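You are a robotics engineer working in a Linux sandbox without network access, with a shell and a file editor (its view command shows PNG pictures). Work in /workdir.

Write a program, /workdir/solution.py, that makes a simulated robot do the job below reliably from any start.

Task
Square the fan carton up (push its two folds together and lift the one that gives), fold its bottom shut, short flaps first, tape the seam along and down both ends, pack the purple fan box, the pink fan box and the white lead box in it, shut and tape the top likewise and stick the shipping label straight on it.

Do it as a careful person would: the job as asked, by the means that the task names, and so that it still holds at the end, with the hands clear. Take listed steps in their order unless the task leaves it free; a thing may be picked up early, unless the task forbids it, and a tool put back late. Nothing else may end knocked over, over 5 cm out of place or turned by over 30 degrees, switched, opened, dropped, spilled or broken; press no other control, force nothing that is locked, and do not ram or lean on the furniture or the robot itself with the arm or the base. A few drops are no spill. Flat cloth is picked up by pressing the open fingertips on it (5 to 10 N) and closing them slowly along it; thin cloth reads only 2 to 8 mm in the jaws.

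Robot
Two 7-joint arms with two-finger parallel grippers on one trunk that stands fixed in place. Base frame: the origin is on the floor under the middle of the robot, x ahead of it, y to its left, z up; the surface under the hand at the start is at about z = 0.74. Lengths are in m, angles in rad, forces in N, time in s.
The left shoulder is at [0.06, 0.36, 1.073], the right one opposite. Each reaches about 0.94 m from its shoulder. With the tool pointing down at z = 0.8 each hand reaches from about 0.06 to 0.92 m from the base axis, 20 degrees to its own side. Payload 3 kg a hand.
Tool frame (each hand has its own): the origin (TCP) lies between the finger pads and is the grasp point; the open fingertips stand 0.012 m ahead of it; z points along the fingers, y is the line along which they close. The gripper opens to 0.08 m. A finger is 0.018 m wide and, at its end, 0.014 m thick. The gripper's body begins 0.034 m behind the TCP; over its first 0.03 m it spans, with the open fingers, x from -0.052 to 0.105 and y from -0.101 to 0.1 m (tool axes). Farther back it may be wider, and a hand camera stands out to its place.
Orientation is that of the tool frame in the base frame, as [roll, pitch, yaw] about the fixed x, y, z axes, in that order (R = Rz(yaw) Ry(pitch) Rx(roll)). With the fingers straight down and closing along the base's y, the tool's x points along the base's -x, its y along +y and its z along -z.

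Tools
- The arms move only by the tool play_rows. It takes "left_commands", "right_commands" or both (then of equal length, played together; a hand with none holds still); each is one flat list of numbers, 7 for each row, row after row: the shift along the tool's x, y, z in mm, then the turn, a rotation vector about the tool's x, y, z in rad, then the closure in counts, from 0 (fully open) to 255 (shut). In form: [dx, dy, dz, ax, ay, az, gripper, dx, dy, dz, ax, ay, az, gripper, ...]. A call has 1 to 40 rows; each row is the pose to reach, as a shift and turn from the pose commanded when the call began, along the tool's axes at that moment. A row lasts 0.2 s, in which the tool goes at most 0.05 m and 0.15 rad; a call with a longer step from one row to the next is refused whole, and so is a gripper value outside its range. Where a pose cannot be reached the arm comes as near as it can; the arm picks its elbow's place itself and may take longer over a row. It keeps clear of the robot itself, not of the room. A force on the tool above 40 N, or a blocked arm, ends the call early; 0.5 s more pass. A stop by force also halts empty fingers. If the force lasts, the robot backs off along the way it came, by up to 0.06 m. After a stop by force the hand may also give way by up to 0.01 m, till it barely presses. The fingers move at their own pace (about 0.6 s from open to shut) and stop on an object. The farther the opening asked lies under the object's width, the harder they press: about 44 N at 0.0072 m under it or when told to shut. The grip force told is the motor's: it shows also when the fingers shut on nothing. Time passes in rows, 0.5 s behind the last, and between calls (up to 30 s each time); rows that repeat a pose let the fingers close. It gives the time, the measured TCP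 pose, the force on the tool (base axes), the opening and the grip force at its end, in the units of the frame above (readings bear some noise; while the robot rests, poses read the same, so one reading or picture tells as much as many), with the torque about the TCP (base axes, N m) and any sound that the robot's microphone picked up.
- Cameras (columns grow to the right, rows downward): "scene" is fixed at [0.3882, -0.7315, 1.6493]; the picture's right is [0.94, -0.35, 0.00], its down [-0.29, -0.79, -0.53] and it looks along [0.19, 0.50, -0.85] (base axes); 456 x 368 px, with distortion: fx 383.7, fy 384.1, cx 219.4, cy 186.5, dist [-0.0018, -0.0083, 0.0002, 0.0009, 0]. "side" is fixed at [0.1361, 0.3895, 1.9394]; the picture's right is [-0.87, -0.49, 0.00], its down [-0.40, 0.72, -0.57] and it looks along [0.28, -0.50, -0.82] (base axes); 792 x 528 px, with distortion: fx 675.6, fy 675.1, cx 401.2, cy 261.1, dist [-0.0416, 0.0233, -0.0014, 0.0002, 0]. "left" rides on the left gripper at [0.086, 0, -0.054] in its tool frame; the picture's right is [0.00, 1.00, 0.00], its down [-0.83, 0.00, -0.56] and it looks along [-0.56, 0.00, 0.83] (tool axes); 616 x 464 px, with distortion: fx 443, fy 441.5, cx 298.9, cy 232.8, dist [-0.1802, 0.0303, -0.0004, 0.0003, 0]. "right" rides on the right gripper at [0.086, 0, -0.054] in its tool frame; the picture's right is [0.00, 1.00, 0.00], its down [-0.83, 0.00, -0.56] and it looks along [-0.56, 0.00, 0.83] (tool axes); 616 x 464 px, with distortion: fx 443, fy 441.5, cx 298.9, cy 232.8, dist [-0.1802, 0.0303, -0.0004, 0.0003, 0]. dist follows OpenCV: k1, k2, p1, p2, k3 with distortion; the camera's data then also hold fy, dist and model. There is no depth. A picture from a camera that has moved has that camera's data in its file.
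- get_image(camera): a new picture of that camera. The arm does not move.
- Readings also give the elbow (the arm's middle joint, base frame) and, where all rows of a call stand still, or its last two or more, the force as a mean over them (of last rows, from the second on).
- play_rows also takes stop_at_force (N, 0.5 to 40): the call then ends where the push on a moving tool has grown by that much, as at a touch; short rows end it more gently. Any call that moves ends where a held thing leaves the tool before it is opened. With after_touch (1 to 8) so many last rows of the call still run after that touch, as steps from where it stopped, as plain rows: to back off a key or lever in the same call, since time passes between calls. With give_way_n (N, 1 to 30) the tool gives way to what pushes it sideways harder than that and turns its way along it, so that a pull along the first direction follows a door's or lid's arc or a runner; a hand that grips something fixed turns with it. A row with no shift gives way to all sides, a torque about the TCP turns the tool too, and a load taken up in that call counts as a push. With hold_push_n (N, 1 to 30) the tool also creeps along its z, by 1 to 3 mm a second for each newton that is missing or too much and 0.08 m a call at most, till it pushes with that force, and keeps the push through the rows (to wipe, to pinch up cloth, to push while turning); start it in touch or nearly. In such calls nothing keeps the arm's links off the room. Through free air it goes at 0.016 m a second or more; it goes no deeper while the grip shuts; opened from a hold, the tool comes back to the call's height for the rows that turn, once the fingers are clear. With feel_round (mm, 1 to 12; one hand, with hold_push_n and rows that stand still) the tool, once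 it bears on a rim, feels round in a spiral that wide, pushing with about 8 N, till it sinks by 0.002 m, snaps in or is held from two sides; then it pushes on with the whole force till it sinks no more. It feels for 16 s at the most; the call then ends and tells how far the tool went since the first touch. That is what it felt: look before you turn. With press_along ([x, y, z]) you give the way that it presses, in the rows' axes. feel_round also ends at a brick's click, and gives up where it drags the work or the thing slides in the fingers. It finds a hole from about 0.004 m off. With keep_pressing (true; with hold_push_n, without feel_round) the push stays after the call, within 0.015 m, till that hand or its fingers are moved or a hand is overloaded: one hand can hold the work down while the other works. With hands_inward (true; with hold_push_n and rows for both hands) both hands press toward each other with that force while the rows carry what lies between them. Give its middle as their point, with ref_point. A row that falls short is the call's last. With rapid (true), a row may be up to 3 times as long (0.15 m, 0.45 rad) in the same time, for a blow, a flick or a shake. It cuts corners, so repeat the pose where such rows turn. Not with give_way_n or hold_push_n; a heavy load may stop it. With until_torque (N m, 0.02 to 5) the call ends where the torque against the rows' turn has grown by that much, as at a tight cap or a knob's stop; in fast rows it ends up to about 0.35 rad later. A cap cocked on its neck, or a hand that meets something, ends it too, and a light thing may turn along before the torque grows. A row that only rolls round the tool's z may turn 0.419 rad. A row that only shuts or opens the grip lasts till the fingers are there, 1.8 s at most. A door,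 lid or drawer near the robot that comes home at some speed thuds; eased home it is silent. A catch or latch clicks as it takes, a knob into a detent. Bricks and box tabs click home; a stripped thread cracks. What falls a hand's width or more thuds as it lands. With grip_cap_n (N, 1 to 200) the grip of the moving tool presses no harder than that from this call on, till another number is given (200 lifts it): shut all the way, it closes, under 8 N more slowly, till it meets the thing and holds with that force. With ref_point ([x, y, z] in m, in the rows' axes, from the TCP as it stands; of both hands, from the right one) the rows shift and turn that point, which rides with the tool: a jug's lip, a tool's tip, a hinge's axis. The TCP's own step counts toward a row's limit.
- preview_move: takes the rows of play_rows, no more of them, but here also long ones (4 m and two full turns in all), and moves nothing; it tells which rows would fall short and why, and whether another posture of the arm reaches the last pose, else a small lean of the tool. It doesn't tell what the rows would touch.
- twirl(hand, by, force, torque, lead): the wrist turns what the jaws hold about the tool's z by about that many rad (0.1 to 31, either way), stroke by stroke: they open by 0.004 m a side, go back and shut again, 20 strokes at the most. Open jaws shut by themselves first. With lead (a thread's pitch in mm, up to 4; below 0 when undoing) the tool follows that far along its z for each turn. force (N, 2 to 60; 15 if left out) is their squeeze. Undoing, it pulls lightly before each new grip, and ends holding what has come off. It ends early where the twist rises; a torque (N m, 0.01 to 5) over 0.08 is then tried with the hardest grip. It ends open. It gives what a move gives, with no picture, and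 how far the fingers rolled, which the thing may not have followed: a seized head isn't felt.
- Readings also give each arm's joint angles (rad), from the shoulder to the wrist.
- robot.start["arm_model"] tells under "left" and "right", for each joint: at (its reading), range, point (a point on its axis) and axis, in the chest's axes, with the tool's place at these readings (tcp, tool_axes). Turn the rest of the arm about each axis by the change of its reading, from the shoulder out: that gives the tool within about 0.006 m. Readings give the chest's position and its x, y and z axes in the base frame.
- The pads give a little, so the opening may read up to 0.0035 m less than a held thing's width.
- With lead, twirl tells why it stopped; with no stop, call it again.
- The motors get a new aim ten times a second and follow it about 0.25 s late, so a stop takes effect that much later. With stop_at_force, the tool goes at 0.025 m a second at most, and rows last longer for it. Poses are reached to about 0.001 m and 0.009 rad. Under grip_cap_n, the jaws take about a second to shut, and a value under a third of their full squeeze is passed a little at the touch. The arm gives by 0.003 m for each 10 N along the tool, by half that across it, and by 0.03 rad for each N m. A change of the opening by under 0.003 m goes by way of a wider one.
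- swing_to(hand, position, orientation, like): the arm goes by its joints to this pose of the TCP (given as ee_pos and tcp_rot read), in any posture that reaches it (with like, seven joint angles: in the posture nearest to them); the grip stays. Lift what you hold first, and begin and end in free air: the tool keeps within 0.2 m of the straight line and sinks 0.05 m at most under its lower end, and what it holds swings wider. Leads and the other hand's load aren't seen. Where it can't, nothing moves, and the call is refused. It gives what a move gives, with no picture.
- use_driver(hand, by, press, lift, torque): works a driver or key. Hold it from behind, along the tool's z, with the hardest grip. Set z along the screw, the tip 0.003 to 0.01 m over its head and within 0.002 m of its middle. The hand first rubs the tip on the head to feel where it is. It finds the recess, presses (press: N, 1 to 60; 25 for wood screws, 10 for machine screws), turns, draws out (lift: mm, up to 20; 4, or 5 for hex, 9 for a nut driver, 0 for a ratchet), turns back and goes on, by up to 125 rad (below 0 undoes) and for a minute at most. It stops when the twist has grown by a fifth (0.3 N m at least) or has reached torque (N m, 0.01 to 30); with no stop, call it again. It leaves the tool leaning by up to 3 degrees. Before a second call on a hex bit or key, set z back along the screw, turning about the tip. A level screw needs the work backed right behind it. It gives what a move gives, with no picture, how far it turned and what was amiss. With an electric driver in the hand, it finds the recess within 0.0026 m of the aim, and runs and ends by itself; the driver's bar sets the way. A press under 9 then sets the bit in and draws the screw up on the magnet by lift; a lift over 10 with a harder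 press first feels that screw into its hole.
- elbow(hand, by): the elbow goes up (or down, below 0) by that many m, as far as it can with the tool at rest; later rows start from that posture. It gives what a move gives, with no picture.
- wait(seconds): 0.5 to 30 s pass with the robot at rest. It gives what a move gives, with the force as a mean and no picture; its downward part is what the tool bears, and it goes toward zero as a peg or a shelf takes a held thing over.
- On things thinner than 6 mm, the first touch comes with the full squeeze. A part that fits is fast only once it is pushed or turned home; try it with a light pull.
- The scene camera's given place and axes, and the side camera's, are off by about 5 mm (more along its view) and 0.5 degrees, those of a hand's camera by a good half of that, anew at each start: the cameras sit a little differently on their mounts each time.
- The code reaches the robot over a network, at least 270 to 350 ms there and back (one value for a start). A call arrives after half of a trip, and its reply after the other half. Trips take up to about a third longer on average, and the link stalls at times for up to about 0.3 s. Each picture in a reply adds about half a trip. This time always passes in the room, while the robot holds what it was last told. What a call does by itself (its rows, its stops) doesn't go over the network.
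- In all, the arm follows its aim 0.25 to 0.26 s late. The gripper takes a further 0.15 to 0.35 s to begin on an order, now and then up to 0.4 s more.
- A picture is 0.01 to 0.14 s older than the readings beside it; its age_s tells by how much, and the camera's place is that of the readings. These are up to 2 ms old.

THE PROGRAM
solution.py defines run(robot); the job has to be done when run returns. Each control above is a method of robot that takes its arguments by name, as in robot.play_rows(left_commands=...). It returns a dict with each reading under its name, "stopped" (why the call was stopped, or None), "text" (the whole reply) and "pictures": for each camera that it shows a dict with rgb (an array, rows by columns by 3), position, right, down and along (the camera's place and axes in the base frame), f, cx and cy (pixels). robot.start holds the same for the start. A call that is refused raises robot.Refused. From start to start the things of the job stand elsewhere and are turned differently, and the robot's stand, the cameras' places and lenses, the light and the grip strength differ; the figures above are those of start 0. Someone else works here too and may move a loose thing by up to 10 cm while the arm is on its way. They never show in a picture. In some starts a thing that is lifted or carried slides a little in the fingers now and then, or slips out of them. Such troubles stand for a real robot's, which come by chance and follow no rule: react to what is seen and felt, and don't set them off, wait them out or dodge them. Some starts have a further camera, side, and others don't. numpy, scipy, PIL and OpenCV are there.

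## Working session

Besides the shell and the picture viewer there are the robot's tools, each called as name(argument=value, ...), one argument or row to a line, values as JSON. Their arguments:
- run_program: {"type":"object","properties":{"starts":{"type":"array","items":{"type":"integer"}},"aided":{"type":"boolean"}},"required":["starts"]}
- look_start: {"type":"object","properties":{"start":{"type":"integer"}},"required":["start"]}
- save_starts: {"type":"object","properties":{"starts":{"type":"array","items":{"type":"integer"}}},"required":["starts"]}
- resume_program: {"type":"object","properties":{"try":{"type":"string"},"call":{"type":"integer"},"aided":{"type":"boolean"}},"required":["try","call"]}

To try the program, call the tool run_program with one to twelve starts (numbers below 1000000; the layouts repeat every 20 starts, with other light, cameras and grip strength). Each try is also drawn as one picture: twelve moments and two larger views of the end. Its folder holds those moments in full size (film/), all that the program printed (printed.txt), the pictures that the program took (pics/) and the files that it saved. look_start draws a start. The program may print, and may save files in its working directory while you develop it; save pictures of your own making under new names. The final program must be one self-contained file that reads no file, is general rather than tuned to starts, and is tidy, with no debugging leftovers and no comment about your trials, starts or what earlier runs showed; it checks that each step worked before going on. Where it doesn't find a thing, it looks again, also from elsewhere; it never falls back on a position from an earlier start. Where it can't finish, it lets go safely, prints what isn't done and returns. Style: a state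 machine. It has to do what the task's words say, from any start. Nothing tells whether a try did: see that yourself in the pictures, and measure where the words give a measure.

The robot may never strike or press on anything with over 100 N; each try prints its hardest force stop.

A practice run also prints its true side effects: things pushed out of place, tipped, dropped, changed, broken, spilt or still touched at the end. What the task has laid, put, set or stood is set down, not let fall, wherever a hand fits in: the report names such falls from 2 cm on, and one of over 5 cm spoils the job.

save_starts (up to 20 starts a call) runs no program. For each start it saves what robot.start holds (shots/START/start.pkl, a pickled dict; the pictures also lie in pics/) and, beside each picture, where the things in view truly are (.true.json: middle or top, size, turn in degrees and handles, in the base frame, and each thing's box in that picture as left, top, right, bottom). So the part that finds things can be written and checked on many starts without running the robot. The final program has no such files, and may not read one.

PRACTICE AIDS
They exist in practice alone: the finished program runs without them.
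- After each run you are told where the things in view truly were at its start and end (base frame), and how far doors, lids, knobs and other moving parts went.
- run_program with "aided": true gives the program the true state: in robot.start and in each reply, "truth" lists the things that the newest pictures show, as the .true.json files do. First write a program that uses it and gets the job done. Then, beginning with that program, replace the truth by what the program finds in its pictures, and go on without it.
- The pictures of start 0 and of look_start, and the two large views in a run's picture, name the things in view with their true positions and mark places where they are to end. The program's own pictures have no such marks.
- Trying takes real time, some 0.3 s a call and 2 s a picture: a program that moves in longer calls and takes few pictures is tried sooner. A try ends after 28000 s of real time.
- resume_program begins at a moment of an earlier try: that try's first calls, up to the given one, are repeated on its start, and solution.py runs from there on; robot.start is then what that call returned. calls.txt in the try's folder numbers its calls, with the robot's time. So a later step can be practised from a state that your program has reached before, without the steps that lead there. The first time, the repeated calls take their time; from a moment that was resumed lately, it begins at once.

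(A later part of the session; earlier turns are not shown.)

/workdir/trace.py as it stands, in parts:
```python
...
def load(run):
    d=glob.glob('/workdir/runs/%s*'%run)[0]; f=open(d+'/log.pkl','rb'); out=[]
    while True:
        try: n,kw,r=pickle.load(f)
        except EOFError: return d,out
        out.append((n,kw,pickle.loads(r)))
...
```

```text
truly, at the start (base frame, m): fan carton middle [0.448, -0.07, 0.742], turned -90.0 degrees; purple fan box middle [0.385, 0.188, 0.778], turned -90.0 degrees; fan carton inside top [0.403, -0.07, 0.843], turned -90.0 degrees; pink fan box middle [0.343, 0.3, 0.778], turned -71.0 degrees; white lead box middle [0.398, 0.109, 0.76], turned -89.0 degrees; shipping label middle [0.568, 0.16, 0.815], turned -90.0 degrees; leaflet middle [0.787, -0.19, 0.873], turned -90.0 degrees; fan carton back top flap middle [0.549, -0.27, 0.753], turned to 0.0 degrees (shut 90.0, open 0.0); fan carton front top flap middle [0.549, -0.07, 0.742], turned to 0.0 degrees (shut 90.0, open 0.0); fan carton left top flap middle [0.545, -0.05, 0.749], turned to 0.0 degrees (shut 90.0, open 0.0); label feeder middle [0.594, 0.16, 0.777], turned -90.0 degrees; new impeller middle [0.423, 0.515, 0.752], turned -90.0 degrees; red scrap tray middle [0.548, 0.475, 0.755], turned -90.0 degrees; fan carton back wall middle [0.448, -0.27, 0.753], turned to 178.0 degrees (shut 90.0, open 0.0); fan carton left wall middle [0.448, -0.05, 0.749], turned to 2.0 degrees (shut 90.0, open 0.0); fan carton back bottom flap middle [0.347, -0.27, 0.753], turned to 0.0 degrees (shut 90.0, open 0.0)
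truly, at the end (base frame, m): fan carton middle [0.454, -0.017, 0.792], turned 0.0 degrees; purple fan box middle [0.544, -0.115, 0.785], turned 1.0 degrees; fan carton inside top [0.454, -0.119, 0.748], turned 0.0 degrees; pink fan box middle [0.368, -0.121, 0.785], turned 2.0 degrees; white lead box middle [0.455, -0.117, 0.763], turned 2.0 degrees; shipping label middle [0.45, -0.069, 0.845], turned -91.0 degrees; fan carton back top flap middle [0.459, -0.17, 0.843], turned to 89.7 degrees (shut 90.0, open 0.0); fan carton front top flap middle [0.454, -0.068, 0.843], turned to 90.1 degrees (shut 90.0, open 0.0); fan carton left top flap middle [0.385, -0.118, 0.839], turned to 89.8 degrees (shut 90.0, open 0.0); fan carton right top flap middle [0.527, -0.12, 0.839], turned to 89.9 degrees (shut 90.0, open 0.0); fan carton back wall middle [0.459, -0.221, 0.792], turned to 91.5 degrees (shut 90.0, open 0.0); fan carton left wall middle [0.334, -0.119, 0.792], turned to 88.5 degrees (shut 90.0, open 0.0)
truly, parts that move: fan carton back top flap turns from 90 (shut) to 0 (open) degrees: 0 at the start, -17.7 to 90.2 on the way, 89.7 at the end; fan carton front top flap turns from 90 (shut) to 0 (open) degrees: 0 at the start, -1 to 90.2 on the way, 90.1 at the end; fan carton left top flap turns from 90 (shut) to 0 (open) degrees: 0 at the start, -0.1 to 94.9 on the way, 89.8 at the end; fan carton back wall turns from 90 (shut) to 0 (open) degrees: 178 at the start, 45 to 178 on the way, 91.5 at the end; fan carton left wall turns from 90 (shut) to 0 (open) degrees: 2 at the start, 2 to 135 on the way, 88.5 at the end; fan carton back bottom flap turns from 90 (shut) to 0 (open) degrees: 0 at the start, -16.4 to 90.2 on the way, 90 at the end; fan carton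 right wall turns from 90 (shut) to 0 (open) degrees: 2 at the start, 2 to 135 on the way, 88.5 at the end; fan carton left bottom flap turns from 90 (shut) to 0 (open) degrees: 0 at the start, 0 to 96.1 on the way, 89.8 at the end
#106    pivot -1.1
#177    taped True
#223    inside True
#253    inside True
#275    inside True
#341    pivot -0.7
#406    taped True
#475    label_on 0.3140912695123177
#475 All done.

start 58: the program ran to its end; ended at 1284 s after 532 calls; force stops 0; side effects: none; picture: runs/050_start58/film.png
truly, at the start (base frame, m): fan carton middle [0.609, -0.168, 0.742], turned -99.0 degrees; purple fan box middle [0.529, 0.094, 0.778], turned -85.0 degrees; fan carton inside top [0.565, -0.161, 0.843], turned -99.0 degrees; pink fan box middle [0.525, 0.248, 0.778], turned 111.0 degrees; white lead box middle [0.631, 0.012, 0.76], turned -84.0 degrees; shipping label middle [0.759, 0.039, 0.815], turned -107.0 degrees; fan carton back wall middle [0.579, -0.365, 0.753], turned to 178.0 degrees (shut 90.0, open 0.0); fan carton back top flap middle [0.679, -0.381, 0.753], turned to 0.0 degrees (shut 90.0, open 0.0); fan carton back bottom flap middle [0.478, -0.35, 0.753], turned to 0.0 degrees (shut 90.0, open 0.0); fan carton left wall middle [0.612, -0.148, 0.749], turned to 2.0 degrees (shut 90.0, open 0.0); fan carton front top flap middle [0.709, -0.183, 0.742], turned to 0.0 degrees (shut 90.0, open 0.0); fan carton left top flap middle [0.708, -0.162, 0.749], turned to 0.0 degrees (shut 90.0, open 0.0); fan carton front bottom flap middle [0.509, -0.152, 0.742], turned to 0.0 degrees (shut 90.0, open 0.0); fan carton left bottom flap middle [0.516, -0.133, 0.749], turned to 0.0 degrees (shut 90.0, open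 0.0); label feeder middle [0.784, 0.032, 0.777], turned -107.0 degrees; leaflet middle [0.922, -0.298, 0.873], turned -88.0 degrees
truly, at the end (base frame, m): fan carton middle [0.503, -0.047, 0.792], turned 24.0 degrees; purple fan box middle [0.629, -0.105, 0.785], turned 23.0 degrees; fan carton inside top [0.544, -0.14, 0.748], turned 24.0 degrees; pink fan box middle [0.466, -0.175, 0.785], turned -155.0 degrees; shipping label middle [0.524, -0.096, 0.845], turned -67.0 degrees; fan carton back top flap middle [0.57, -0.185, 0.843], turned to 89.5 degrees (shut 90.0, open 0.0); fan carton front top flap middle [0.523, -0.093, 0.843], turned to 90.0 degrees (shut 90.0, open 0.0); fan carton left top flap middle [0.481, -0.166, 0.839], turned to 89.8 degrees (shut 90.0, open 0.0); fan carton right top flap middle [0.612, -0.112, 0.839], turned to 89.8 degrees (shut 90.0, open 0.0); fan carton back wall middle [0.59, -0.231, 0.792], turned to 91.8 degrees (shut 90.0, open 0.0); fan carton left wall middle [0.435, -0.188, 0.792], turned to 88.2 degrees (shut 90.0, open 0.0)
truly, parts that move: fan carton back wall turns from 90 (shut) to 0 (open) degrees: 178 at the start, 45 to 178 on the way, 91.8 at the end; fan carton back top flap turns from 90 (shut) to 0 (open) degrees: 0 at the start, -18 to 90.2 on the way, 89.5 at the end; fan carton back bottom flap turns from 90 (shut) to 0 (open) degrees: 0 at the start, -18.7 to 90.2 on the way, 90 at the end; fan carton left wall turns from 90 (shut) to 0 (open) degrees: 2 at the start, 2 to 135 on the way, 88.2 at the end; fan carton front top flap turns from 90 (shut) to 0 (open) degrees: 0 at the start, -0.6 to 90.2 on the way, 90 at the end; fan carton left top flap turns from 90 (shut) to 0 (open) degrees: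 0 at the start, 0 to 95.2 on the way, 89.8 at the end; fan carton front bottom flap turns from 90 (shut) to 0 (open) degrees: 0 at the start, -0.6 to 90.2 on the way, 90 at the end; fan carton left bottom flap turns from 90 (shut) to 0 (open) degrees: 0 at the start, 0 to 96.2 on the way, 89.8 at the end
#133    pivot -1.0
#205    taped True
#251    inside True
#281    inside True
#303    inside True
#322   fold_short failed: it found no way there; nothing moved
#398    pivot -1.2
#474    taped True
#532    label_on -0.3266031964780325
#532 All done.

start 41: the program ran to its end; ended at 1217 s after 503 calls; force stops 0; side effects: none; picture: runs/050_start41/film.png
truly, at the start (base frame, m): fan carton middle [0.39, -0.078, 0.742], turned -78.0 degrees; purple fan box middle [0.338, 0.208, 0.778], turned -99.0 degrees; fan carton inside top [0.346, -0.087, 0.844], turned -78.0 degrees; pink fan box middle [0.422, 0.315, 0.778], turned -102.0 degrees; white lead box middle [0.312, 0.112, 0.76], turned -103.0 degrees; shipping label middle [0.54, 0.139, 0.815], turned -84.0 degrees; label feeder middle [0.566, 0.142, 0.777], turned -84.0 degrees; leaflet middle [0.73, -0.244, 0.873], turned -87.0 degrees; red scrap tray middle [0.498, 0.475, 0.755], turned -90.0 degrees; fan carton back top flap middle [0.531, -0.252, 0.753], turned to 0.0 degrees (shut 90.0, open 0.0); fan carton front top flap middle [0.489, -0.057, 0.742], turned to 0.0 degrees (shut 90.0, open 0.0); fan carton left top flap middle [0.481, -0.038, 0.749], turned to 0.0 degrees (shut 90.0, open 0.0); fan carton back wall middle [0.432, -0.274, 0.753], turned to 178.0 degrees (shut 90.0, open 0.0); new impeller middle [0.373, 0.515, 0.752], turned -90.0 degrees; fan carton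 left wall middle [0.386, -0.058, 0.749], turned to 2.0 degrees (shut 90.0, open 0.0)
truly, at the end (base frame, m): fan carton middle [0.404, -0.019, 0.792], turned 0.0 degrees; purple fan box middle [0.495, -0.12, 0.785], turned 179.0 degrees; fan carton inside top [0.404, -0.12, 0.748], turned 0.0 degrees; pink fan box middle [0.318, -0.12, 0.785], turned 1.0 degrees; white lead box middle [0.407, -0.119, 0.763], turned -178.0 degrees; shipping label middle [0.395, -0.071, 0.845], turned -90.0 degrees; fan carton back top flap middle [0.41, -0.171, 0.843], turned to 89.6 degrees (shut 90.0, open 0.0); fan carton front top flap middle [0.404, -0.069, 0.843], turned to 90.1 degrees (shut 90.0, open 0.0); fan carton left top flap middle [0.336, -0.119, 0.839], turned to 89.8 degrees (shut 90.0, open 0.0); fan carton right top flap middle [0.478, -0.122, 0.839], turned to 89.8 degrees (shut 90.0, open 0.0); fan carton back wall middle [0.41, -0.222, 0.792], turned to 91.8 degrees (shut 90.0, open 0.0); fan carton left wall middle [0.285, -0.12, 0.792], turned to 88.2 degrees (shut 90.0, open 0.0)
truly, parts that move: fan carton back top flap turns from 90 (shut) to 0 (open) degrees: 0 at the start, -17 to 90.2 on the way, 89.6 at the end; fan carton front top flap turns from 90 (shut) to 0 (open) degrees: 0 at the start, -2.4 to 90.2 on the way, 90.1 at the end; fan carton left top flap turns from 90 (shut) to 0 (open) degrees: 0 at the start, 0 to 95.6 on the way, 89.8 at the end; fan carton back wall turns from 90 (shut) to 0 (open) degrees: 178 at the start, 45 to 178 on the way, 91.8 at the end; fan carton left wall turns from 90 (shut) to 0 (open) degrees: 2 at the start, 2 to 135 on the way, 88.2 at the end; fan carton back bottom flap turns from 90 (shut) to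 0 (open) degrees: 0 at the start, -19.6 to 90.2 on the way, 90 at the end; fan carton right wall turns from 90 (shut) to 0 (open) degrees: 2 at the start, 2 to 135 on the way, 88.2 at the end; fan carton right top flap turns from 90 (shut) to 0 (open) degrees: -0 at the start, -0 to 94.4 on the way, 89.8 at the end
#131    pivot 0.6
#198    taped True
#245    inside True
#275    inside True
#297    inside True
#363    pivot 0.2
#433    taped True
#503    label_on 0.8664105936773865
#503 All done.

start 44: the program ran to its end; ended at 1343 s after 567 calls; force stops 1, the hardest at 40 N; side effects: none; picture: runs/050_start44/film.png
truly, at the start (base frame, m): fan carton middle [0.448, -0.12, 0.742], turned -90.0 degrees; purple fan box middle [0.404, 0.074, 0.778], turned -90.0 degrees; fan carton inside top [0.403, -0.12, 0.843], turned -90.0 degrees; pink fan box middle [0.361, 0.295, 0.778], turned -160.0 degrees; white lead box middle [0.529, 0.243, 0.76], turned -3.0 degrees; shipping label middle [0.568, 0.11, 0.815], turned -90.0 degrees; red scrap tray middle [0.548, 0.425, 0.755], turned -90.0 degrees; label feeder middle [0.594, 0.11, 0.777], turned -90.0 degrees; new impeller middle [0.423, 0.465, 0.752], turned -90.0 degrees; fan carton left top flap middle [0.545, -0.1, 0.749], turned to 0.0 degrees (shut 90.0, open 0.0); fan carton left wall middle [0.448, -0.1, 0.749], turned to 2.0 degrees (shut 90.0, open 0.0); fan carton front top flap middle [0.549, -0.12, 0.742], turned to 0.0 degrees (shut 90.0, open 0.0); fan carton left bottom flap middle [0.351, -0.1, 0.749], turned to 0.0 degrees (shut 90.0, open 0.0); fan carton back top flap middle [0.549, -0.32, 0.753], turned to 0.0 degrees (shut 90.0, open 0.0); fan carton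 back wall middle [0.448, -0.32, 0.753], turned to 178.0 degrees (shut 90.0, open 0.0); fan carton front bottom flap middle [0.347, -0.12, 0.742], turned to 0.0 degrees (shut 90.0, open 0.0)
truly, at the end (base frame, m): fan carton middle [0.451, -0.023, 0.792], turned 0.0 degrees; purple fan box middle [0.542, -0.119, 0.785], turned 2.0 degrees; fan carton inside top [0.45, -0.125, 0.748], turned 0.0 degrees; pink fan box middle [0.365, -0.123, 0.785], turned -179.0 degrees; white lead box middle [0.454, -0.124, 0.763], turned 2.0 degrees; shipping label middle [0.446, -0.075, 0.845], turned -91.0 degrees; fan carton back top flap middle [0.456, -0.176, 0.843], turned to 89.6 degrees (shut 90.0, open 0.0); fan carton front top flap middle [0.45, -0.074, 0.843], turned to 90.1 degrees (shut 90.0, open 0.0); fan carton left top flap middle [0.382, -0.123, 0.839], turned to 89.9 degrees (shut 90.0, open 0.0); fan carton right top flap middle [0.525, -0.126, 0.839], turned to 89.9 degrees (shut 90.0, open 0.0); fan carton back wall middle [0.456, -0.227, 0.792], turned to 91.8 degrees (shut 90.0, open 0.0); fan carton left wall middle [0.331, -0.125, 0.792], turned to 88.2 degrees (shut 90.0, open 0.0)
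truly, parts that move: fan carton left top flap turns from 90 (shut) to 0 (open) degrees: 0 at the start, 0 to 96.6 on the way, 89.9 at the end; fan carton left wall turns from 90 (shut) to 0 (open) degrees: 2 at the start, 2 to 135 on the way, 88.2 at the end; fan carton front top flap turns from 90 (shut) to 0 (open) degrees: 0 at the start, -1.4 to 90.2 on the way, 90.1 at the end; fan carton left bottom flap turns from 90 (shut) to 0 (open) degrees: 0 at the start, 0 to 96.6 on the way, 89.8 at the end; fan carton back top flap turns from 90 (shut) to 0 (open) degrees: 0 at the start, -17.2 to 90.2 on the way, 89.6 at the end; fan carton back wall turns from 90 (shut) to 0 (open) degrees: 178 at the start, 45 to 178 on the way, 91.8 at the end; fan carton front bottom flap turns from 90 (shut) to 0 (open) degrees: 0 at the start, -0.1 to 90.2 on the way, 90 at the end; fan carton right top flap turns from 90 (shut) to 0 (open) degrees: -0 at the start, -0 to 95.4 on the way, 89.9 at the end
#123    pivot -0.6
#201    taped True
#229   pack failed: a move was cut short: stopped in row 15 (left hand): the held thing left the tool; the commanded pose is now the measured one
#241    inside False
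#253   pack failed: a move was cut short: stopped in row 7 (left hand): the force on the tool passed its limit at 40 N (the readings are from after the stop); the commanded pose is now the measured one
#263    inside False
#309    inside True
#339    inside True
#361    inside True
#427    pivot -0.7
#498    taped True
#567    label_on -0.38668335245094454
#567 All done.

start 29: the program ran to its end; ended at 1650 s after 771 calls; force stops 1, the hardest at 41 N; side effects: none; picture: runs/050_start29/film.png
truly, at the start (base frame, m): fan carton middle [0.487, -0.208, 0.742], turned -88.0 degrees; purple fan box middle [0.495, 0.035, 0.778], turned -87.0 degrees; fan carton inside top [0.442, -0.21, 0.843], turned -88.0 degrees; pink fan box middle [0.57, 0.172, 0.778], turned -108.0 degrees; white lead box middle [0.435, -0.042, 0.76], turned -85.0 degrees; shipping label middle [0.662, 0.004, 0.815], turned -89.0 degrees; label feeder middle [0.688, 0.005, 0.777], turned -89.0 degrees; fan carton back wall middle [0.494, -0.408, 0.753], turned to 178.0 degrees (shut 90.0, open 0.0); fan carton back bottom flap middle [0.393, -0.412, 0.753], turned to 0.0 degrees (shut 90.0, open 0.0); fan carton back top flap middle [0.595, -0.404, 0.753], turned to 0.0 degrees (shut 90.0, open 0.0); fan carton left wall middle [0.486, -0.188, 0.749], turned to 2.0 degrees (shut 90.0, open 0.0); red scrap tray middle [0.648, 0.325, 0.755], turned -90.0 degrees; fan carton front bottom flap middle [0.386, -0.212, 0.742], turned to 0.0 degrees (shut 90.0, open 0.0); fan carton left bottom flap middle [0.389, -0.192, 0.749], turned to 0.0 degrees (shut 90.0, open 0.0); fan carton front top flap middle [0.588, -0.205, 0.742], turned to 0.0 degrees (shut 90.0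, open 0.0); fan carton left top flap middle [0.584, -0.185, 0.749], turned to 0.0 degrees (shut 90.0, open 0.0)
truly, at the end (base frame, m): fan carton middle [0.493, -0.13, 0.792], turned 20.0 degrees; purple fan box middle [0.614, -0.193, 0.785], turned 19.0 degrees; fan carton inside top [0.528, -0.226, 0.748], turned 20.0 degrees; pink fan box middle [0.446, -0.256, 0.785], turned -157.0 degrees; white lead box middle [0.528, -0.22, 0.763], turned 21.0 degrees; shipping label middle [0.662, 0.004, 0.815], turned -89.0 degrees; fan carton back top flap middle [0.555, -0.281, 0.873], turned to 53.3 degrees (shut 90.0, open 0.0); new impeller middle [0.523, 0.365, 0.752], turned -90.0 degrees; red scrap tray middle [0.648, 0.325, 0.755], turned -90.0 degrees; fan carton left top flap middle [0.464, -0.248, 0.84], turned to 89.1 degrees (shut 90.0, open 0.0); fan carton back wall middle [0.569, -0.32, 0.792], turned to 91.9 degrees (shut 90.0, open 0.0)
truly, parts that move: fan carton back wall turns from 90 (shut) to 0 (open) degrees: 178 at the start, 45 to 178 on the way, 91.9 at the end; fan carton back bottom flap turns from 90 (shut) to 0 (open) degrees: 0 at the start, -19.7 to 90.2 on the way, 90 at the end; fan carton back top flap turns from 90 (shut) to 0 (open) degrees: 0 at the start, -16.6 to 90.2 on the way, 53.3 at the end; fan carton left wall turns from 90 (shut) to 0 (open) degrees: 2 at the start, 2 to 135 on the way, 88.1 at the end; fan carton front bottom flap turns from 90 (shut) to 0 (open) degrees: 0 at the start, -0.3 to 90.2 on the way, 90 at the end; fan carton left bottom flap turns from 90 (shut) to 0 (open) degrees: 0 at the start, 0 to 96.1 on the way, 89.8 at the end; fan carton front top flap turns from 90 (shut) to 0 (open) degrees: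 0 at the start, -1.2 to 90.2 on the way, 53.2 at the end; fan carton left top flap turns from 90 (shut) to 0 (open) degrees: 0 at the start, 0 to 96.3 on the way, 89.1 at the end
#134    pivot -1.2
#174   end_tape failed: a move was cut short: stopped in row 5 (right hand): the force on the tool passed its limit at 41 N (the readings are from after the stop); the commanded pose is now the measured one
#202   fetch_gun failed: a move was cut short: stopped in row 7 (right hand): the held thing left the tool; the commanded pose is now the measured one
#226    pivot -1.0
#274   return_gun failed: a move was cut short: stopped in row 13 (right hand): the held thing left the tool; the commanded pose is now the measured one
#329   recover_gun failed: cannot get to: overturned gun
#350    taped True
#378   pack failed: a move was cut short: stopped in row 9 (right hand): the held thing left the tool; the commanded pose is now the measured one
#390    inside False
#420    inside True
#450    inside True
#462   pack failed: a move was cut short: stopped in row 10 (right hand): the held thing left the tool; the commanded pose is now the measured one
#472    inside False
#494    inside True
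#561   fetch_gun failed: not found: gun
#579   recover_gun failed: it found no way there; nothing moved
#599   fetch_gun failed: not found: gun
#625   recover_gun failed: it found no way there; nothing moved
#645   fetch_gun failed: not found: gun
#671   recover_gun failed: it found no way there; nothing moved
#691   fetch_gun failed: not found: gun
#717   recover_gun failed: it found no way there; nothing moved
#737   fetch_gun failed: not found: gun
#763   recover_gun failed: it found no way there; nothing moved
#771 Not done: shut and tape the top; stick the label on.

start 31: the program ran to its end; ended at 1238 s after 530 calls; force stops 0; side effects: none; picture: runs/050_start31/film.png
truly, at the start (base frame, m): purple fan box middle [0.485, 0.164, 0.778], turned 102.0 degrees; fan carton inside top [0.454, -0.147, 0.843], turned -73.0 degrees; pink fan box middle [0.56, 0.289, 0.778], turned 89.0 degrees; white lead box middle [0.457, 0.057, 0.76], turned -85.0 degrees; shipping label middle [0.693, 0.118, 0.815], turned -127.0 degrees; label feeder middle [0.714, 0.102, 0.777], turned -127.0 degrees; red scrap tray middle [0.648, 0.425, 0.755], turned -90.0 degrees; fan carton back wall middle [0.554, -0.326, 0.753], turned to 178.0 degrees (shut 90.0, open 0.0); fan carton back bottom flap middle [0.457, -0.355, 0.753], turned to 0.0 degrees (shut 90.0, open 0.0); fan carton right wall middle [0.559, -0.345, 0.745], turned to 2.0 degrees (shut 90.0, open 0.0); fan carton right bottom flap middle [0.466, -0.373, 0.745], turned to -0.0 degrees (shut 90.0, open 0.0); fan carton left wall middle [0.491, -0.115, 0.749], turned to 2.0 degrees (shut 90.0, open 0.0); fan carton left bottom flap middle [0.397, -0.143, 0.749], turned to 0.0 degrees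 (shut 90.0, open 0.0); fan carton back top flap middle [0.651, -0.297, 0.753], turned to 0.0 degrees (shut 90.0, open 0.0); fan carton front bottom flap middle [0.399, -0.163, 0.742], turned to 0.0 degrees (shut 90.0, open 0.0); new impeller middle [0.523, 0.465, 0.752], turned -90.0 degrees
truly, at the end (base frame, m): fan carton middle [0.475, -0.018, 0.792], turned 0.0 degrees; purple fan box middle [0.566, -0.115, 0.785], turned -178.0 degrees; fan carton inside top [0.476, -0.12, 0.748], turned 0.0 degrees; pink fan box middle [0.39, -0.117, 0.785], turned 179.0 degrees; white lead box middle [0.479, -0.117, 0.763], turned 1.0 degrees; shipping label middle [0.47, -0.07, 0.845], turned -91.0 degrees; fan carton back top flap middle [0.482, -0.171, 0.844], turned to 89.4 degrees (shut 90.0, open 0.0); fan carton front top flap middle [0.476, -0.069, 0.843], turned to 90.0 degrees (shut 90.0, open 0.0); fan carton left top flap middle [0.408, -0.118, 0.839], turned to 89.8 degrees (shut 90.0, open 0.0); fan carton right top flap middle [0.55, -0.121, 0.839], turned to 89.8 degrees (shut 90.0, open 0.0); fan carton back wall middle [0.482, -0.222, 0.792], turned to 91.9 degrees (shut 90.0, open 0.0); fan carton left wall middle [0.357, -0.12, 0.792], turned to 88.1 degrees (shut 90.0, open 0.0)
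truly, parts that move: fan carton back wall turns from 90 (shut) to 0 (open) degrees: 178 at the start, 45 to 178 on the way, 91.9 at the end; fan carton back bottom flap turns from 90 (shut) to 0 (open) degrees: 0 at the start, -17 to 90.2 on the way, 90 at the end; fan carton right wall turns from 90 (shut) to 0 (open) degrees: 2 at the start, 2 to 135 on the way, 88.1 at the end; fan carton right bottom flap turns from 90 (shut) to 0 (open) degrees: -0 at the start, -0 to 94.8 on the way, 89.8 at the end; fan carton left wall turns from 90 (shut) to 0 (open) degrees: 2 at the start, 2 to 135 on the way, 88.1 at the end; fan carton left bottom flap turns from 90 (shut) to 0 (open) degrees: 0 at the start, 0 to 95.7 on the way, 89.8 at the end; fan carton back top flap turns from 90 (shut) to 0 (open) degrees: 0 at the start, -17.1 to 90.2 on the way, 89.4 at the end; fan carton front bottom flap turns from 90 (shut) to 0 (open) degrees: 0 at the start, -0.5 to 90.2 on the way, 90 at the end
#121    pivot -1.3
#192    taped True
#238    inside True
#268    inside True
#306    inside True
#373    pivot -1.2
#459    taped True
#530    label_on 0.3031185911299019
#530 All done.

start 35: the program ran to its end; ended at 1349 s after 586 calls; force stops 2, the hardest at 51 N; side effects: none; picture: runs/050_start35/film.png
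truly, at the start (base frame, m): fan carton middle [0.498, -0.17, 0.742], turned -90.0 degrees; purple fan box middle [0.435, 0.088, 0.778], turned -90.0 degrees; fan carton inside top [0.453, -0.17, 0.843], turned -90.0 degrees; pink fan box middle [0.517, 0.217, 0.778], turned -98.0 degrees; white lead box middle [0.495, -0.009, 0.76], turned 96.0 degrees; shipping label middle [0.618, 0.06, 0.815], turned -90.0 degrees; fan carton left top flap middle [0.595, -0.15, 0.749], turned to 0.0 degrees (shut 90.0, open 0.0); fan carton front top flap middle [0.599, -0.17, 0.742], turned to 0.0 degrees (shut 90.0, open 0.0); fan carton back top flap middle [0.599, -0.37, 0.753], turned to 0.0 degrees (shut 90.0, open 0.0); leaflet middle [0.837, -0.29, 0.873], turned -90.0 degrees; fan carton left wall middle [0.498, -0.15, 0.749], turned to 2.0 degrees (shut 90.0, open 0.0); label feeder middle [0.644, 0.06, 0.777], turned -90.0 degrees; fan carton right top flap middle [0.595, -0.39, 0.745], turned to -0.0 degrees (shut 90.0, open 0.0); fan carton back wall middle [0.498, -0.37, 0.753], turned to 178.0 degrees (shut 90.0, open 0.0); fan carton right wall middle [0.498, -0.39, 0.745], turned to 2.0 degrees (shut 90.0, open 0.0); fan carton left bottom flap middle [0.401, -0.15, 0.749], turned to 0.0 degrees (shut 90.0, open 0.0)
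truly, at the end (base frame, m): fan carton middle [0.457, -0.048, 0.792], turned 0.0 degrees; purple fan box middle [0.55, -0.147, 0.785], turned 2.0 degrees; fan carton inside top [0.456, -0.15, 0.748], turned 0.0 degrees; pink fan box middle [0.372, -0.15, 0.785], turned 2.0 degrees; white lead box middle [0.46, -0.15, 0.763], turned -179.0 degrees; shipping label middle [0.452, -0.101, 0.845], turned -92.0 degrees; fan carton back top flap middle [0.463, -0.201, 0.843], turned to 89.5 degrees (shut 90.0, open 0.0); fan carton front top flap middle [0.456, -0.099, 0.843], turned to 90.0 degrees (shut 90.0, open 0.0); fan carton left top flap middle [0.388, -0.148, 0.839], turned to 89.8 degrees (shut 90.0, open 0.0); fan carton right top flap middle [0.531, -0.152, 0.839], turned to 89.8 degrees (shut 90.0, open 0.0); fan carton back wall middle [0.463, -0.252, 0.792], turned to 91.9 degrees (shut 90.0, open 0.0); fan carton left wall middle [0.338, -0.15, 0.792], turned to 88.1 degrees (shut 90.0, open 0.0)
truly, parts that move: fan carton left top flap turns from 90 (shut) to 0 (open) degrees: 0 at the start, 0 to 96.2 on the way, 89.8 at the end; fan carton front top flap turns from 90 (shut) to 0 (open) degrees: 0 at the start, -0.7 to 90.2 on the way, 90 at the end; fan carton back top flap turns from 90 (shut) to 0 (open) degrees: 0 at the start, -16.6 to 90.2 on the way, 89.5 at the end; fan carton left wall turns from 90 (shut) to 0 (open) degrees: 2 at the start, 2 to 135 on the way, 88.1 at the end; fan carton right top flap turns from 90 (shut) to 0 (open) degrees: -0 at the start, -0 to 95.1 on the way, 89.8 at the end; fan carton back wall turns from 90 (shut) to 0 (open) degrees: 178 at the start, 45 to 178 on the way, 91.9 at the end; fan carton right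 wall turns from 90 (shut) to 0 (open) degrees: 2 at the start, 2 to 135 on the way, 88.1 at the end; fan carton left bottom flap turns from 90 (shut) to 0 (open) degrees: 0 at the start, 0 to 96.2 on the way, 89.8 at the end
#33   stand_up failed: a move was cut short: stopped in row 9 (left hand): the force on the tool passed its limit at 51 N (the readings are from after the stop); the commanded pose is now the measured one
#77   stand_up failed: a move was cut short: stopped in row 9 (left hand): the force on the tool passed its limit at 51 N (the readings are from after the stop); the commanded pose is now the measured one
#205    pivot -0.4
#275    taped True
#321    inside True
#351    inside True
#373    inside True
#440    pivot -0.2
#517    taped True
#586    label_on -0.4828895040853922
#586 All done.

start 54: the program ran to its end; ended at 380 s after 175 calls; force stops 5, the hardest at 40 N; side effects: none; picture: runs/050_start54/film.png
truly, at the start (base frame, m): fan carton middle [0.398, -0.17, 0.742], turned -90.0 degrees; purple fan box middle [0.335, 0.088, 0.778], turned -90.0 degrees; fan carton inside top [0.353, -0.17, 0.843], turned -90.0 degrees; pink fan box middle [0.308, 0.227, 0.778], turned 166.0 degrees; white lead box middle [0.348, 0.009, 0.76], turned -89.0 degrees; shipping label middle [0.518, 0.06, 0.815], turned -90.0 degrees; fan carton back top flap middle [0.499, -0.37, 0.753], turned to 0.0 degrees (shut 90.0, open 0.0); fan carton back wall middle [0.398, -0.37, 0.753], turned to 178.0 degrees (shut 90.0, open 0.0); label feeder middle [0.544, 0.06, 0.777], turned -90.0 degrees; fan carton front top flap middle [0.499, -0.17, 0.742], turned to 0.0 degrees (shut 90.0, open 0.0); leaflet middle [0.737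, -0.29, 0.873], turned -90.0 degrees; fan carton left top flap middle [0.495, -0.15, 0.749], turned to 0.0 degrees (shut 90.0, open 0.0); fan carton left wall middle [0.398, -0.15, 0.749], turned to 2.0 degrees (shut 90.0, open 0.0); fan carton back bottom flap middle [0.297, -0.37, 0.753], turned to 0.0 degrees (shut 90.0, open 0.0); fan carton front bottom flap middle [0.297, -0.17, 0.742], turned to 0.0 degrees (shut 90.0, open 0.0); fan carton left bottom flap middle [0.301, -0.15, 0.749], turned to 0.0 degrees (shut 90.0, open 0.0)
truly, at the end (base frame, m): fan carton middle [0.365, -0.105, 0.891], turned -135.0 degrees; purple fan box middle [0.335, 0.088, 0.778], turned -90.0 degrees; fan carton inside top [0.437, -0.177, 0.936], turned -135.0 degrees; pink fan box middle [0.308, 0.227, 0.778], turned 166.0 degrees; white lead box middle [0.348, 0.009, 0.76], turned -89.0 degrees; shipping label middle [0.518, 0.06, 0.815], turned -90.0 degrees; fan carton back bottom flap middle [0.478, -0.223, 0.973], turned to 52.8 degrees (shut 90.0, open 0.0); fan carton right bottom flap middle [0.386, -0.229, 0.939], turned to 88.6 degrees (shut 90.0, open 0.0); fan carton right wall middle [0.35, -0.264, 0.891], turned to 89.0 degrees (shut 90.0, open 0.0); fan carton back wall middle [0.507, -0.251, 0.891], turned to 91.0 degrees (shut 90.0, open 0.0); fan carton front bottom flap middle [0.394, -0.133, 0.973], turned to 52.8 degrees (shut 90.0, open 0.0); red scrap tray middle [0.498, 0.375, 0.755], turned -90.0 degrees; red tape gun middle [0.422, -0.391, 0.769], turned -17.0 degrees; label feeder middle [0.544, 0.06, 0.777], turned -90.0 degrees; fan carton left bottom flap middle [0.486, -0.127, 0.939], turned to 88.6 degrees (shut 90.0, open 0.0); fan carton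 left wall middle [0.522, -0.092, 0.891], turned to 89.0 degrees (shut 90.0, open 0.0)
truly, parts that move: fan carton back top flap turns from 90 (shut) to 0 (open) degrees: 0 at the start, 0 to 7.9 on the way, 1.7 at the end; fan carton back wall turns from 90 (shut) to 0 (open) degrees: 178 at the start, 45 to 178 on the way, 91 at the end; fan carton front top flap turns from 90 (shut) to 0 (open) degrees: 0 at the start, -0.1 to 2.5 on the way, 1.7 at the end; fan carton left top flap turns from 90 (shut) to 0 (open) degrees: 0 at the start, 0 to 0 on the way, 0 at the end; fan carton left wall turns from 90 (shut) to 0 (open) degrees: 2 at the start, 2 to 135 on the way, 89 at the end; fan carton back bottom flap turns from 90 (shut) to 0 (open) degrees: 0 at the start, -19.8 to 90.2 on the way, 52.8 at the end; fan carton front bottom flap turns from 90 (shut) to 0 (open) degrees: 0 at the start, -0.2 to 90.2 on the way, 52.8 at the end; fan carton left bottom flap turns from 90 (shut) to 0 (open) degrees: 0 at the start, 0 to 95.7 on the way, 88.6 at the end
#101   start_tape failed: a move was cut short: stopped in row 18 (left hand): the force on the tool passed its limit at 40 N (the readings are from after the stop); the commanded pose is now the measured one
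#124   fetch_gun failed: a move was cut short: stopped in row 6 (right hand): the force on the tool passed its limit at 40 N (the readings are from after the stop); the commanded pose is now the measured one
#137   fetch_gun failed: a move was cut short: stopped in row 6 (right hand): the force on the tool passed its limit at 40 N (the readings are from after the stop); the commanded pose is now the measured one
#150   fetch_gun failed: a move was cut short: stopped in row 6 (right hand): the force on the tool passed its limit at 40 N (the readings are from after the stop); the commanded pose is now the measured one
#163   fetch_gun failed: a move was cut short: stopped in row 6 (right hand): the force on the tool passed its limit at 40 N (the readings are from after the stop); the commanded pose is now the measured one
#175 Not done: shut and tape the bottom; pack the purple box; pack the pink box; pack the white box; shut and tape the top; stick the label on.

start 37: the program ran to its end; ended at 1182 s after 504 calls; force stops 0; side effects: none; picture: runs/050_start37/film.png
truly, at the start (base frame, m): fan carton middle [0.695, -0.16, 0.742], turned -83.0 degrees; purple fan box middle [0.652, 0.084, 0.778], turned -91.0 degrees; fan carton inside top [0.651, -0.165, 0.843], turned -83.0 degrees; pink fan box middle [0.638, 0.204, 0.778], turned 79.0 degrees; white lead box middle [0.663, 0.016, 0.76], turned -89.0 degrees; shipping label middle [0.828, 0.038, 0.815], turned -94.0 degrees; new impeller middle [0.673, 0.415, 0.752], turned -90.0 degrees; fan carton left bottom flap middle [0.596, -0.152, 0.749], turned to 0.0 degrees (shut 90.0, open 0.0); fan carton front bottom flap middle [0.594, -0.172, 0.742], turned to 0.0 degrees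 (shut 90.0, open 0.0); red scrap tray middle [0.798, 0.375, 0.755], turned -90.0 degrees; fan carton left wall middle [0.692, -0.14, 0.749], turned to 2.0 degrees (shut 90.0, open 0.0); fan carton back bottom flap middle [0.62, -0.371, 0.753], turned to 0.0 degrees (shut 90.0, open 0.0); broken impeller middle [0.593, 0.495, 0.752], turned -90.0 degrees; fan carton right bottom flap middle [0.626, -0.39, 0.745], turned to -0.0 degrees (shut 90.0, open 0.0); fan carton back wall middle [0.72, -0.358, 0.753], turned to 178.0 degrees (shut 90.0, open 0.0); fan carton left top flap middle [0.789, -0.127, 0.749], turned to 0.0 degrees (shut 90.0, open 0.0)
truly, at the end (base frame, m): fan carton middle [0.615, -0.039, 0.792], turned 9.0 degrees; purple fan box middle [0.724, -0.125, 0.785], turned 10.0 degrees; fan carton inside top [0.632, -0.14, 0.748], turned 9.0 degrees; pink fan box middle [0.549, -0.157, 0.785], turned -168.0 degrees; white lead box middle [0.635, -0.14, 0.765], turned 11.0 degrees; shipping label middle [0.622, -0.093, 0.845], turned -79.0 degrees; fan carton back top flap middle [0.646, -0.189, 0.843], turned to 89.6 degrees (shut 90.0, open 0.0); fan carton left top flap middle [0.564, -0.149, 0.839], turned to 89.8 degrees (shut 90.0, open 0.0); fan carton front top flap middle [0.623, -0.089, 0.843], turned to 90.1 degrees (shut 90.0, open 0.0); fan carton right top flap middle [0.705, -0.129, 0.839], turned to 89.8 degrees (shut 90.0, open 0.0); fan carton back wall middle [0.654, -0.239, 0.792], turned to 91.8 degrees (shut 90.0, open 0.0); fan carton left wall middle [0.514, -0.159, 0.792], turned to 88.2 degrees (shut 90.0, open 0.0)
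truly, parts that move: fan carton left bottom flap turns from 90 (shut) to 0 (open) degrees: 0 at the start, 0 to 94.8 on the way, 89.8 at the end; fan carton front bottom flap turns from 90 (shut) to 0 (open) degrees: 0 at the start, 0 to 90.2 on the way, 90 at the end; fan carton left wall turns from 90 (shut) to 0 (open) degrees: 2 at the start, 2 to 135 on the way, 88.2 at the end; fan carton back bottom flap turns from 90 (shut) to 0 (open) degrees: 0 at the start, -17 to 90.2 on the way, 90 at the end; fan carton right bottom flap turns from 90 (shut) to 0 (open) degrees: -0 at the start, -0 to 94.3 on the way, 89.8 at the end; fan carton back wall turns from 90 (shut) to 0 (open) degrees: 178 at the start, 45 to 178 on the way, 91.8 at the end; fan carton left top flap turns from 90 (shut) to 0 (open) degrees: 0 at the start, 0 to 95.1 on the way, 89.8 at the end; fan carton back top flap turns from 90 (shut) to 0 (open) degrees: 0 at the start, -17.4 to 90.2 on the way, 89.6 at the end
#120    pivot -1.6
#194    taped True
#240    inside True
#270    inside True
#308    inside True
#376    pivot -0.6
#445    taped True
#504    label_on 3.6067198730730183
#504 All done.
```

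```bash
cd /workdir
cat > gunt.py <<'E'
"""gunt.py RUN name [from to]: changes of a thing's true pose"""
import sys
from trace import load
d,L=load(sys.argv[1]); last=None; a=[int(x) for x in sys.argv[3:]] or [0,9999]
for i,(n,kw,r) in enumerate(L):
    if isinstance(r,dict) and a[0]<=i<=a[1]:
        for t in r.get('truth',[]):
            if sys.argv[2] in t['name']:
                s=(tuple(round(x*200)/200 for x in t['centre']),round(t.get('yaw')/3),round(t.get('tilt')/3))
                if s!=last: print(i,t['centre'],t['yaw'],t['tilt'],end='; '); last=s
print()
E
python3 trace.py 050_start6 14 70 x m | cut -c1-170; python3 gunt.py 050_start6 gun
```

```text
14 swing job=Job(robot); job.survey(); job.| L F0,0,-0 g80 460,300,1123 M0.01,-0.02,0.00 |  c466,-114,742/-80/0 
15 job=Job(robot); job.survey(); job.| L F-0,-0,0 g80 357,578,1193 M0.02,-0.03,-0.02 
16 prepare(clear_of, **paths)| R F1,-0,1 g56 479,-490,1174 M0.01,0.03,-0.01 
17 swing prepare(clear_of, **paths)| R F1,0,0 g56 427,-456,1180 M0.03,-0.03,-0.01 
18 prepare(clear_of, **paths)| R F-0,-1,0 g56 417,-532,1037 M0.02,0.05,0.02 
20 move(**{hand: path[1] for hand, pa| R F-0,-0,0 g56 419,-529,870 M-0.03,-0.02,0.01 
22 move(right=pinch, speed=0.06)| R F-2,0,0 g56 418,-530,769 M0.02,0.00,0.05 
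23 grip(right=0, squeeze=14)| R F1,-1,1 g22 418,-530,769 M0.06,0.11,-0.11 
24 move(right=lift, speed=0.08)| R F-0,0,-5 g22 525,-538,1080 M-0.07,0.12,0.02 
25 prepare(right=lay)| R F0,-1,-4 g22 478,-459,1172 M-0.05,0.08,-0.03 
26 swing prepare(right=lay)| R F-1,-0,-4 g22 568,-372,1214 M-0.02,0.13,-0.03 
27 prepare(right=lay)| R F-0,0,-4 g22 668,-406,1086 M-0.01,0.15,-0.01 
28 move(right=lay[1:], speed=0.06)| R F1,-0,0 g22 458,-616,813 M0.23,0.02,0.03 |  c466,-114,746/-80/2 
29 move(right=lay[1:], speed=0.06)| R F-0,1,-1 g22 453,-620,782 M0.22,0.01,-0.03 
30 touch(4, right=-Z * 0.025)| R F-2,-1,-1 g22 452,-620,758 M0.08,-0.10,0.01 |  c466,-114,745/-80/2 
31 grip(right=0.052)| R F1,1,-1 g52 453,-620,757 M-0.01,-0.01,0.00 
32 shift(right=Z * 0.1)| R F0,0,0 g52 455,-620,856 M0.00,-0.02,0.04 
33 prepare(**{hand: [p] for hand, p i| R F0,0,-1 g52 486,-456,1172 M-0.03,0.02,-0.01 
34 swing prepare(**{hand: [p] for hand, p i| R F-0,-1,0 g52 430,-460,1179 M0.03,0.00,-0.02 
35 prepare(**{hand: [p] for hand, p i| R F0,1,1 g52 510,-517,1286 M0.00,0.00,-0.01 
37 prepare(clear_of, **paths)| R F-0,1,0 g56 432,-460,1181 M0.02,0.02,0.03 
38 swing prepare(clear_of, **paths)| R F1,0,0 g56 443,-498,1180 M-0.03,0.02,0.04 
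39 prepare(clear_of, **paths)| R F-0,0,0 g56 442,-633,1031 M0.01,0.01,0.01 
41 prepare(**{hand: [p] for hand, p i| R F0,-1,-1 g56 442,-496,1182 M0.05,0.05,-0.03 
42 swing prepare(**{hand: [p] for hand, p i| R F0,0,-0 g56 431,-460,1180 M0.00,0.01,0.00 
43 prepare(**{hand: [p] for hand, p i| R F-1,0,1 g56 502,-526,1286 M0.01,0.00,0.04 
45 prepare(clear_of, **paths)| R F0,-1,1 g56 431,-459,1178 M-0.01,-0.02,-0.02 
46 swing prepare(clear_of, **paths)| R F1,1,1 g56 442,-498,1180 M-0.05,0.03,0.01 
47 prepare(clear_of, **paths)| R F-0,0,1 g56 443,-630,1031 M0.00,0.00,-0.01 
49 move(**{hand: path[1] for hand, pa| R F-0,0,-0 g56 442,-630,862 M-0.02,-0.05,-0.01 
51 move(right=pinch, speed=0.06)| R F-0,-0,-1 g56 443,-630,763 M0.00,-0.02,0.00 
52 grip(right=0, squeeze=14)| R F0,-1,-1 g22 443,-630,763 M-0.02,-0.02,0.00 |  c466,-114,745/-80/1 
53 move(right=lift, speed=0.08)| R F-1,0,-4 g22 516,-559,1075 M0.05,0.07,-0.02 |  c466,-114,742/-80/0 
54 prepare(right=lay)| R F-0,-0,-4 g22 480,-461,1173 M0.02,0.06,0.02 
55 swing prepare(right=lay)| R F-0,-0,-4 g22 569,-373,1214 M-0.06,0.05,0.01 
56 prepare(right=lay)| R F1,0,-5 g22 713,-435,1086 M-0.03,-0.04,0.01 
57 move(right=lay[1:], speed=0.06)| R F-0,-0,0 g11 665,-485,1034 M0.00,-0.02,-0.03 |  c468,-113,742/-80/0 !!stopped in row 12 (right hand): the held thing left the tool; 
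58 grip(**{hand: min(gap(hand) + 0.01| L F0,0,-0 g80 357,578,1193 M0.01,-0.01,0.00 R F-0,-1,1 g27 665,-485,1034 M0.00,-0.03,-0.01 
59 retreat(*free)| L F0,-0,-1 g80 358,578,1232 M-0.03,0.03,0.00 R F0,1,1 g27 654,-496,1069 M0.03,0.01,0.02 
60 retreat(*free)| L F-1,-0,-0 g80 357,578,1234 M-0.02,0.03,-0.03 R F-1,0,0 g27 653,-496,1070 M-0.01,-0.02,0.01 
61 retreat(*free)| L F-0,-0,0 g80 461,300,1123 M-0.01,-0.01,-0.03 R F1,0,0 g27 555,-386,1203 M0.00,-0.02,-0.02 
62 prepare(**{hand: [p] for hand, p i| R F-0,1,0 g27 555,-386,1202 M-0.01,0.00,0.03 
63 swing prepare(**{hand: [p] for hand, p i| R F-1,0,-0 g27 430,-461,1180 M0.02,0.02,0.01 
64 prepare(**{hand: [p] for hand, p i| R F-1,1,-0 g27 509,-519,1286 M0.02,0.00,-0.05 
66 prepare(clear_of, **paths)| R F-0,-1,0 g56 430,-461,1179 M-0.02,0.00,-0.02 
67 swing prepare(clear_of, **paths)| R F1,-0,0 g56 480,-460,1173 M0.00,0.00,-0.01 
68 prepare(clear_of, **paths)| R F-1,-1,0 g56 499,-506,1029 M0.01,-0.01,0.00 
70 move(**{hand: path[1] for hand, pa| R F0,-0,-0 g56 522,-524,840 M-0.01,0.02,0.00 
1 [0.556, -0.524, 0.769] -5.0 0; 24 [0.544, -0.521, 0.94] -4.0 81; 25 [0.496, -0.443, 1.032] -5.0 82; 26 [0.6, -0.364, 1.073] 46.0 100; 27 [0.697, -0.402, 0.943] 45.0 98; 28 [0.57, -0.529, 0.794] 45.0 172; 29 [0.566, -0.532, 0.778] 45.0 178; 30 [0.565, -0.532, 0.767] 45.0 176; 53 [0.53, -0.566, 0.913] 139.0 90; 54 [0.494, -0.468, 1.011] 145.0 90; 55 [0.567, -0.358, 1.051] 11.0 87; 56 [0.706, -0.424, 0.922] -31.0 90; 57 [0.56, -0.528, 0.769] -34.0 0; 73 [0.56, -0.527, 0.769] -34.0 0; 75 [0.56, -0.528, 0.849] -34.0 0; 76 [0.556, -0.525, 0.79] -4.0 0; 77 [0.556, -0.525, 0.769] -4.0 0; 
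```

```bash
cd /workdir && python3 trace.py 050_start29 270 330 x p | grep -v "swing\|prepare" | cut -c1-170; python3 gunt.py 050_start29 gun 175 760; python3 finds.py 050_start29 | grep -i gun | cut -c1-160 | head -30; cat vc.py | head -30
```

```text
270 park('left')| L F0,0,-0 g80 359,579,1192 R F0,-0,-3 g22 395,-275,1185 | bbf=89 btf=3 fbf=90 lbf=90 lw=88 rbf=90 c514,-123,891/-156/90 
271 move(right=gun_aloft(), speed=0.15| R F1,0,-4 g22 428,-315,1378 
275 grip(**{hand: min(gap(hand) + 0.01| L F-0,-1,-0 g80 358,579,1192 R F-0,0,-0 g16 569,-717,839 
276 retreat(*free)| L F-0,-0,-0 g80 358,578,1232 R F-0,0,-0 g16 568,-717,878 
277 retreat(*free)| L F-0,-1,-1 g80 358,578,1234 R F0,0,-0 g16 570,-718,1071 
278 retreat(*free)| L F0,-0,-0 g80 460,300,1124 R F0,0,-1 g16 482,-518,1172 
282 pic right
286 pic right
290 pic right
294 pic right
298 pic right
302 pic right
303 move(**{hand: path[1] for hand, pa| R F0,0,0 g56 557,-704,863 
304 pic right
305 move(**{hand: path[0] for hand, pa| R F1,-1,-1 g56 554,-705,1034 
309 pic right
313 pic right
317 pic right
321 pic right
325 pic right
329 pic right
330 grip(**{hand: min(gap(hand) + 0.01| L F1,0,1 g80 460,300,1124 R F-0,-0,-1 g72 483,-682,1296 
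175 [0.318, -0.307, 1.044] 21.0 90; 176 [0.318, -0.309, 1.144] 21.0 90; 177 [0.453, -0.306, 1.35] 12.0 89; 179 [0.515, -0.499, 1.172] -3.0 1; 180 [0.602, -0.7, 0.837] -3.0 1; 181 [0.604, -0.702, 0.787] -3.0 1; 182 [0.604, -0.701, 0.769] -3.0 1; 202 [0.597, -0.701, 0.769] -5.0 0; 220 [0.597, -0.701, 0.848] -5.0 0; 221 [0.451, -0.308, 1.351] 13.0 90; 225 [0.689, -0.161, 1.138] 20.0 90; 229 [0.708, -0.15, 1.04] 21.0 90; 230 [0.706, -0.15, 1.041] 21.0 90; 233 [0.704, -0.152, 1.043] 19.0 90; 234 [0.697, -0.155, 1.061] 19.0 89; 235 [0.685, -0.16, 1.085] 20.0 90; 236 [0.675, -0.164, 1.107] 20.0 90; 237 [0.664, -0.168, 1.109] 20.0 90; 238 [0.664, -0.167, 1.107] 21.0 90; 241 [0.622, -0.184, 1.107] 21.0 90; 242 [0.586, -0.198, 1.107] 21.0 90; 246 [0.504, -0.232, 1.106] 20.0 89; 247 [0.419, -0.265, 1.104] 21.0 89; 248 [0.321, -0.305, 1.056] 22.0 90; 249 [0.32, -0.304, 1.047] 22.0 90; 251 [0.323, -0.303, 1.048] 22.0 90; 253 [0.325, -0.304, 1.047] 22.0 90; 255 [0.327, -0.302, 1.047] 22.0 90; 256 [0.328, -0.301, 1.046] 22.0 90; 257 [0.329, -0.301, 1.048] 22.0 90; 259 [0.33, -0.3, 1.047] 22.0 90; 263 [0.33, -0.3, 1.029] 22.0 90; 264 [0.329, -0.301, 1.011] 22.0 90; 265 [0.385, -0.279, 1.039] 21.0 89; 266 [0.415, -0.266, 1.155] 20.0 90; 271 [0.452, -0.308, 1.349] 13.0 90; 273 [0.515, -0.5, 1.172] -3.0 0; 274 [0.589, -0.713, 0.786] 2.0 90; 
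_start29 #12 flat 2,-0,0 s0.97 | #12 gun ? s0.90 | #12 label 0,2,1 s0.96 | #12 purple 0,1,0 s0.93 | #12 pink 1,1,0 s0.95 | #12 white -1,1,0 s0.95 | #16 flat -0,
"""vc.py RUN n1 n2 ... : pictures of the finds at these calls, with the fit -> v/a.jpg"""
exec(open('vt.py').read())
ims=[]
for a in sys.argv[1:]:
    run,ns=a.split(':'); d,L=load(run); P=pics(run); idx=[i for i,(n,kw,r) in enumerate(L) if n=='get_image' and kw['camera'] in HANDS]
    f=open(d+'/finds.pkl','rb'); F=[]
    while True:
        try: F.append(pickle.load(f))
        except EOFError: break
    for k in map(int,ns.split(',')):
        items=[]
        for n,fn,name,g,(pl,s),T in F:
            if n==k: items.append((SH[name] if name!='carton' else Shape.carton(RIM_UPSIDE_DOWN if T['fan carton']['centre'][2]>.84 else RIM_UPRIGHT,len(g)==4),pl))
        ims+=[draw(P[idx.index(i)],items) for i in(k-1,k) if i in idx]
sheet(ims,min(len(ims),int(os.environ.get('C',3))),int(os.environ.get('W',440)))
```

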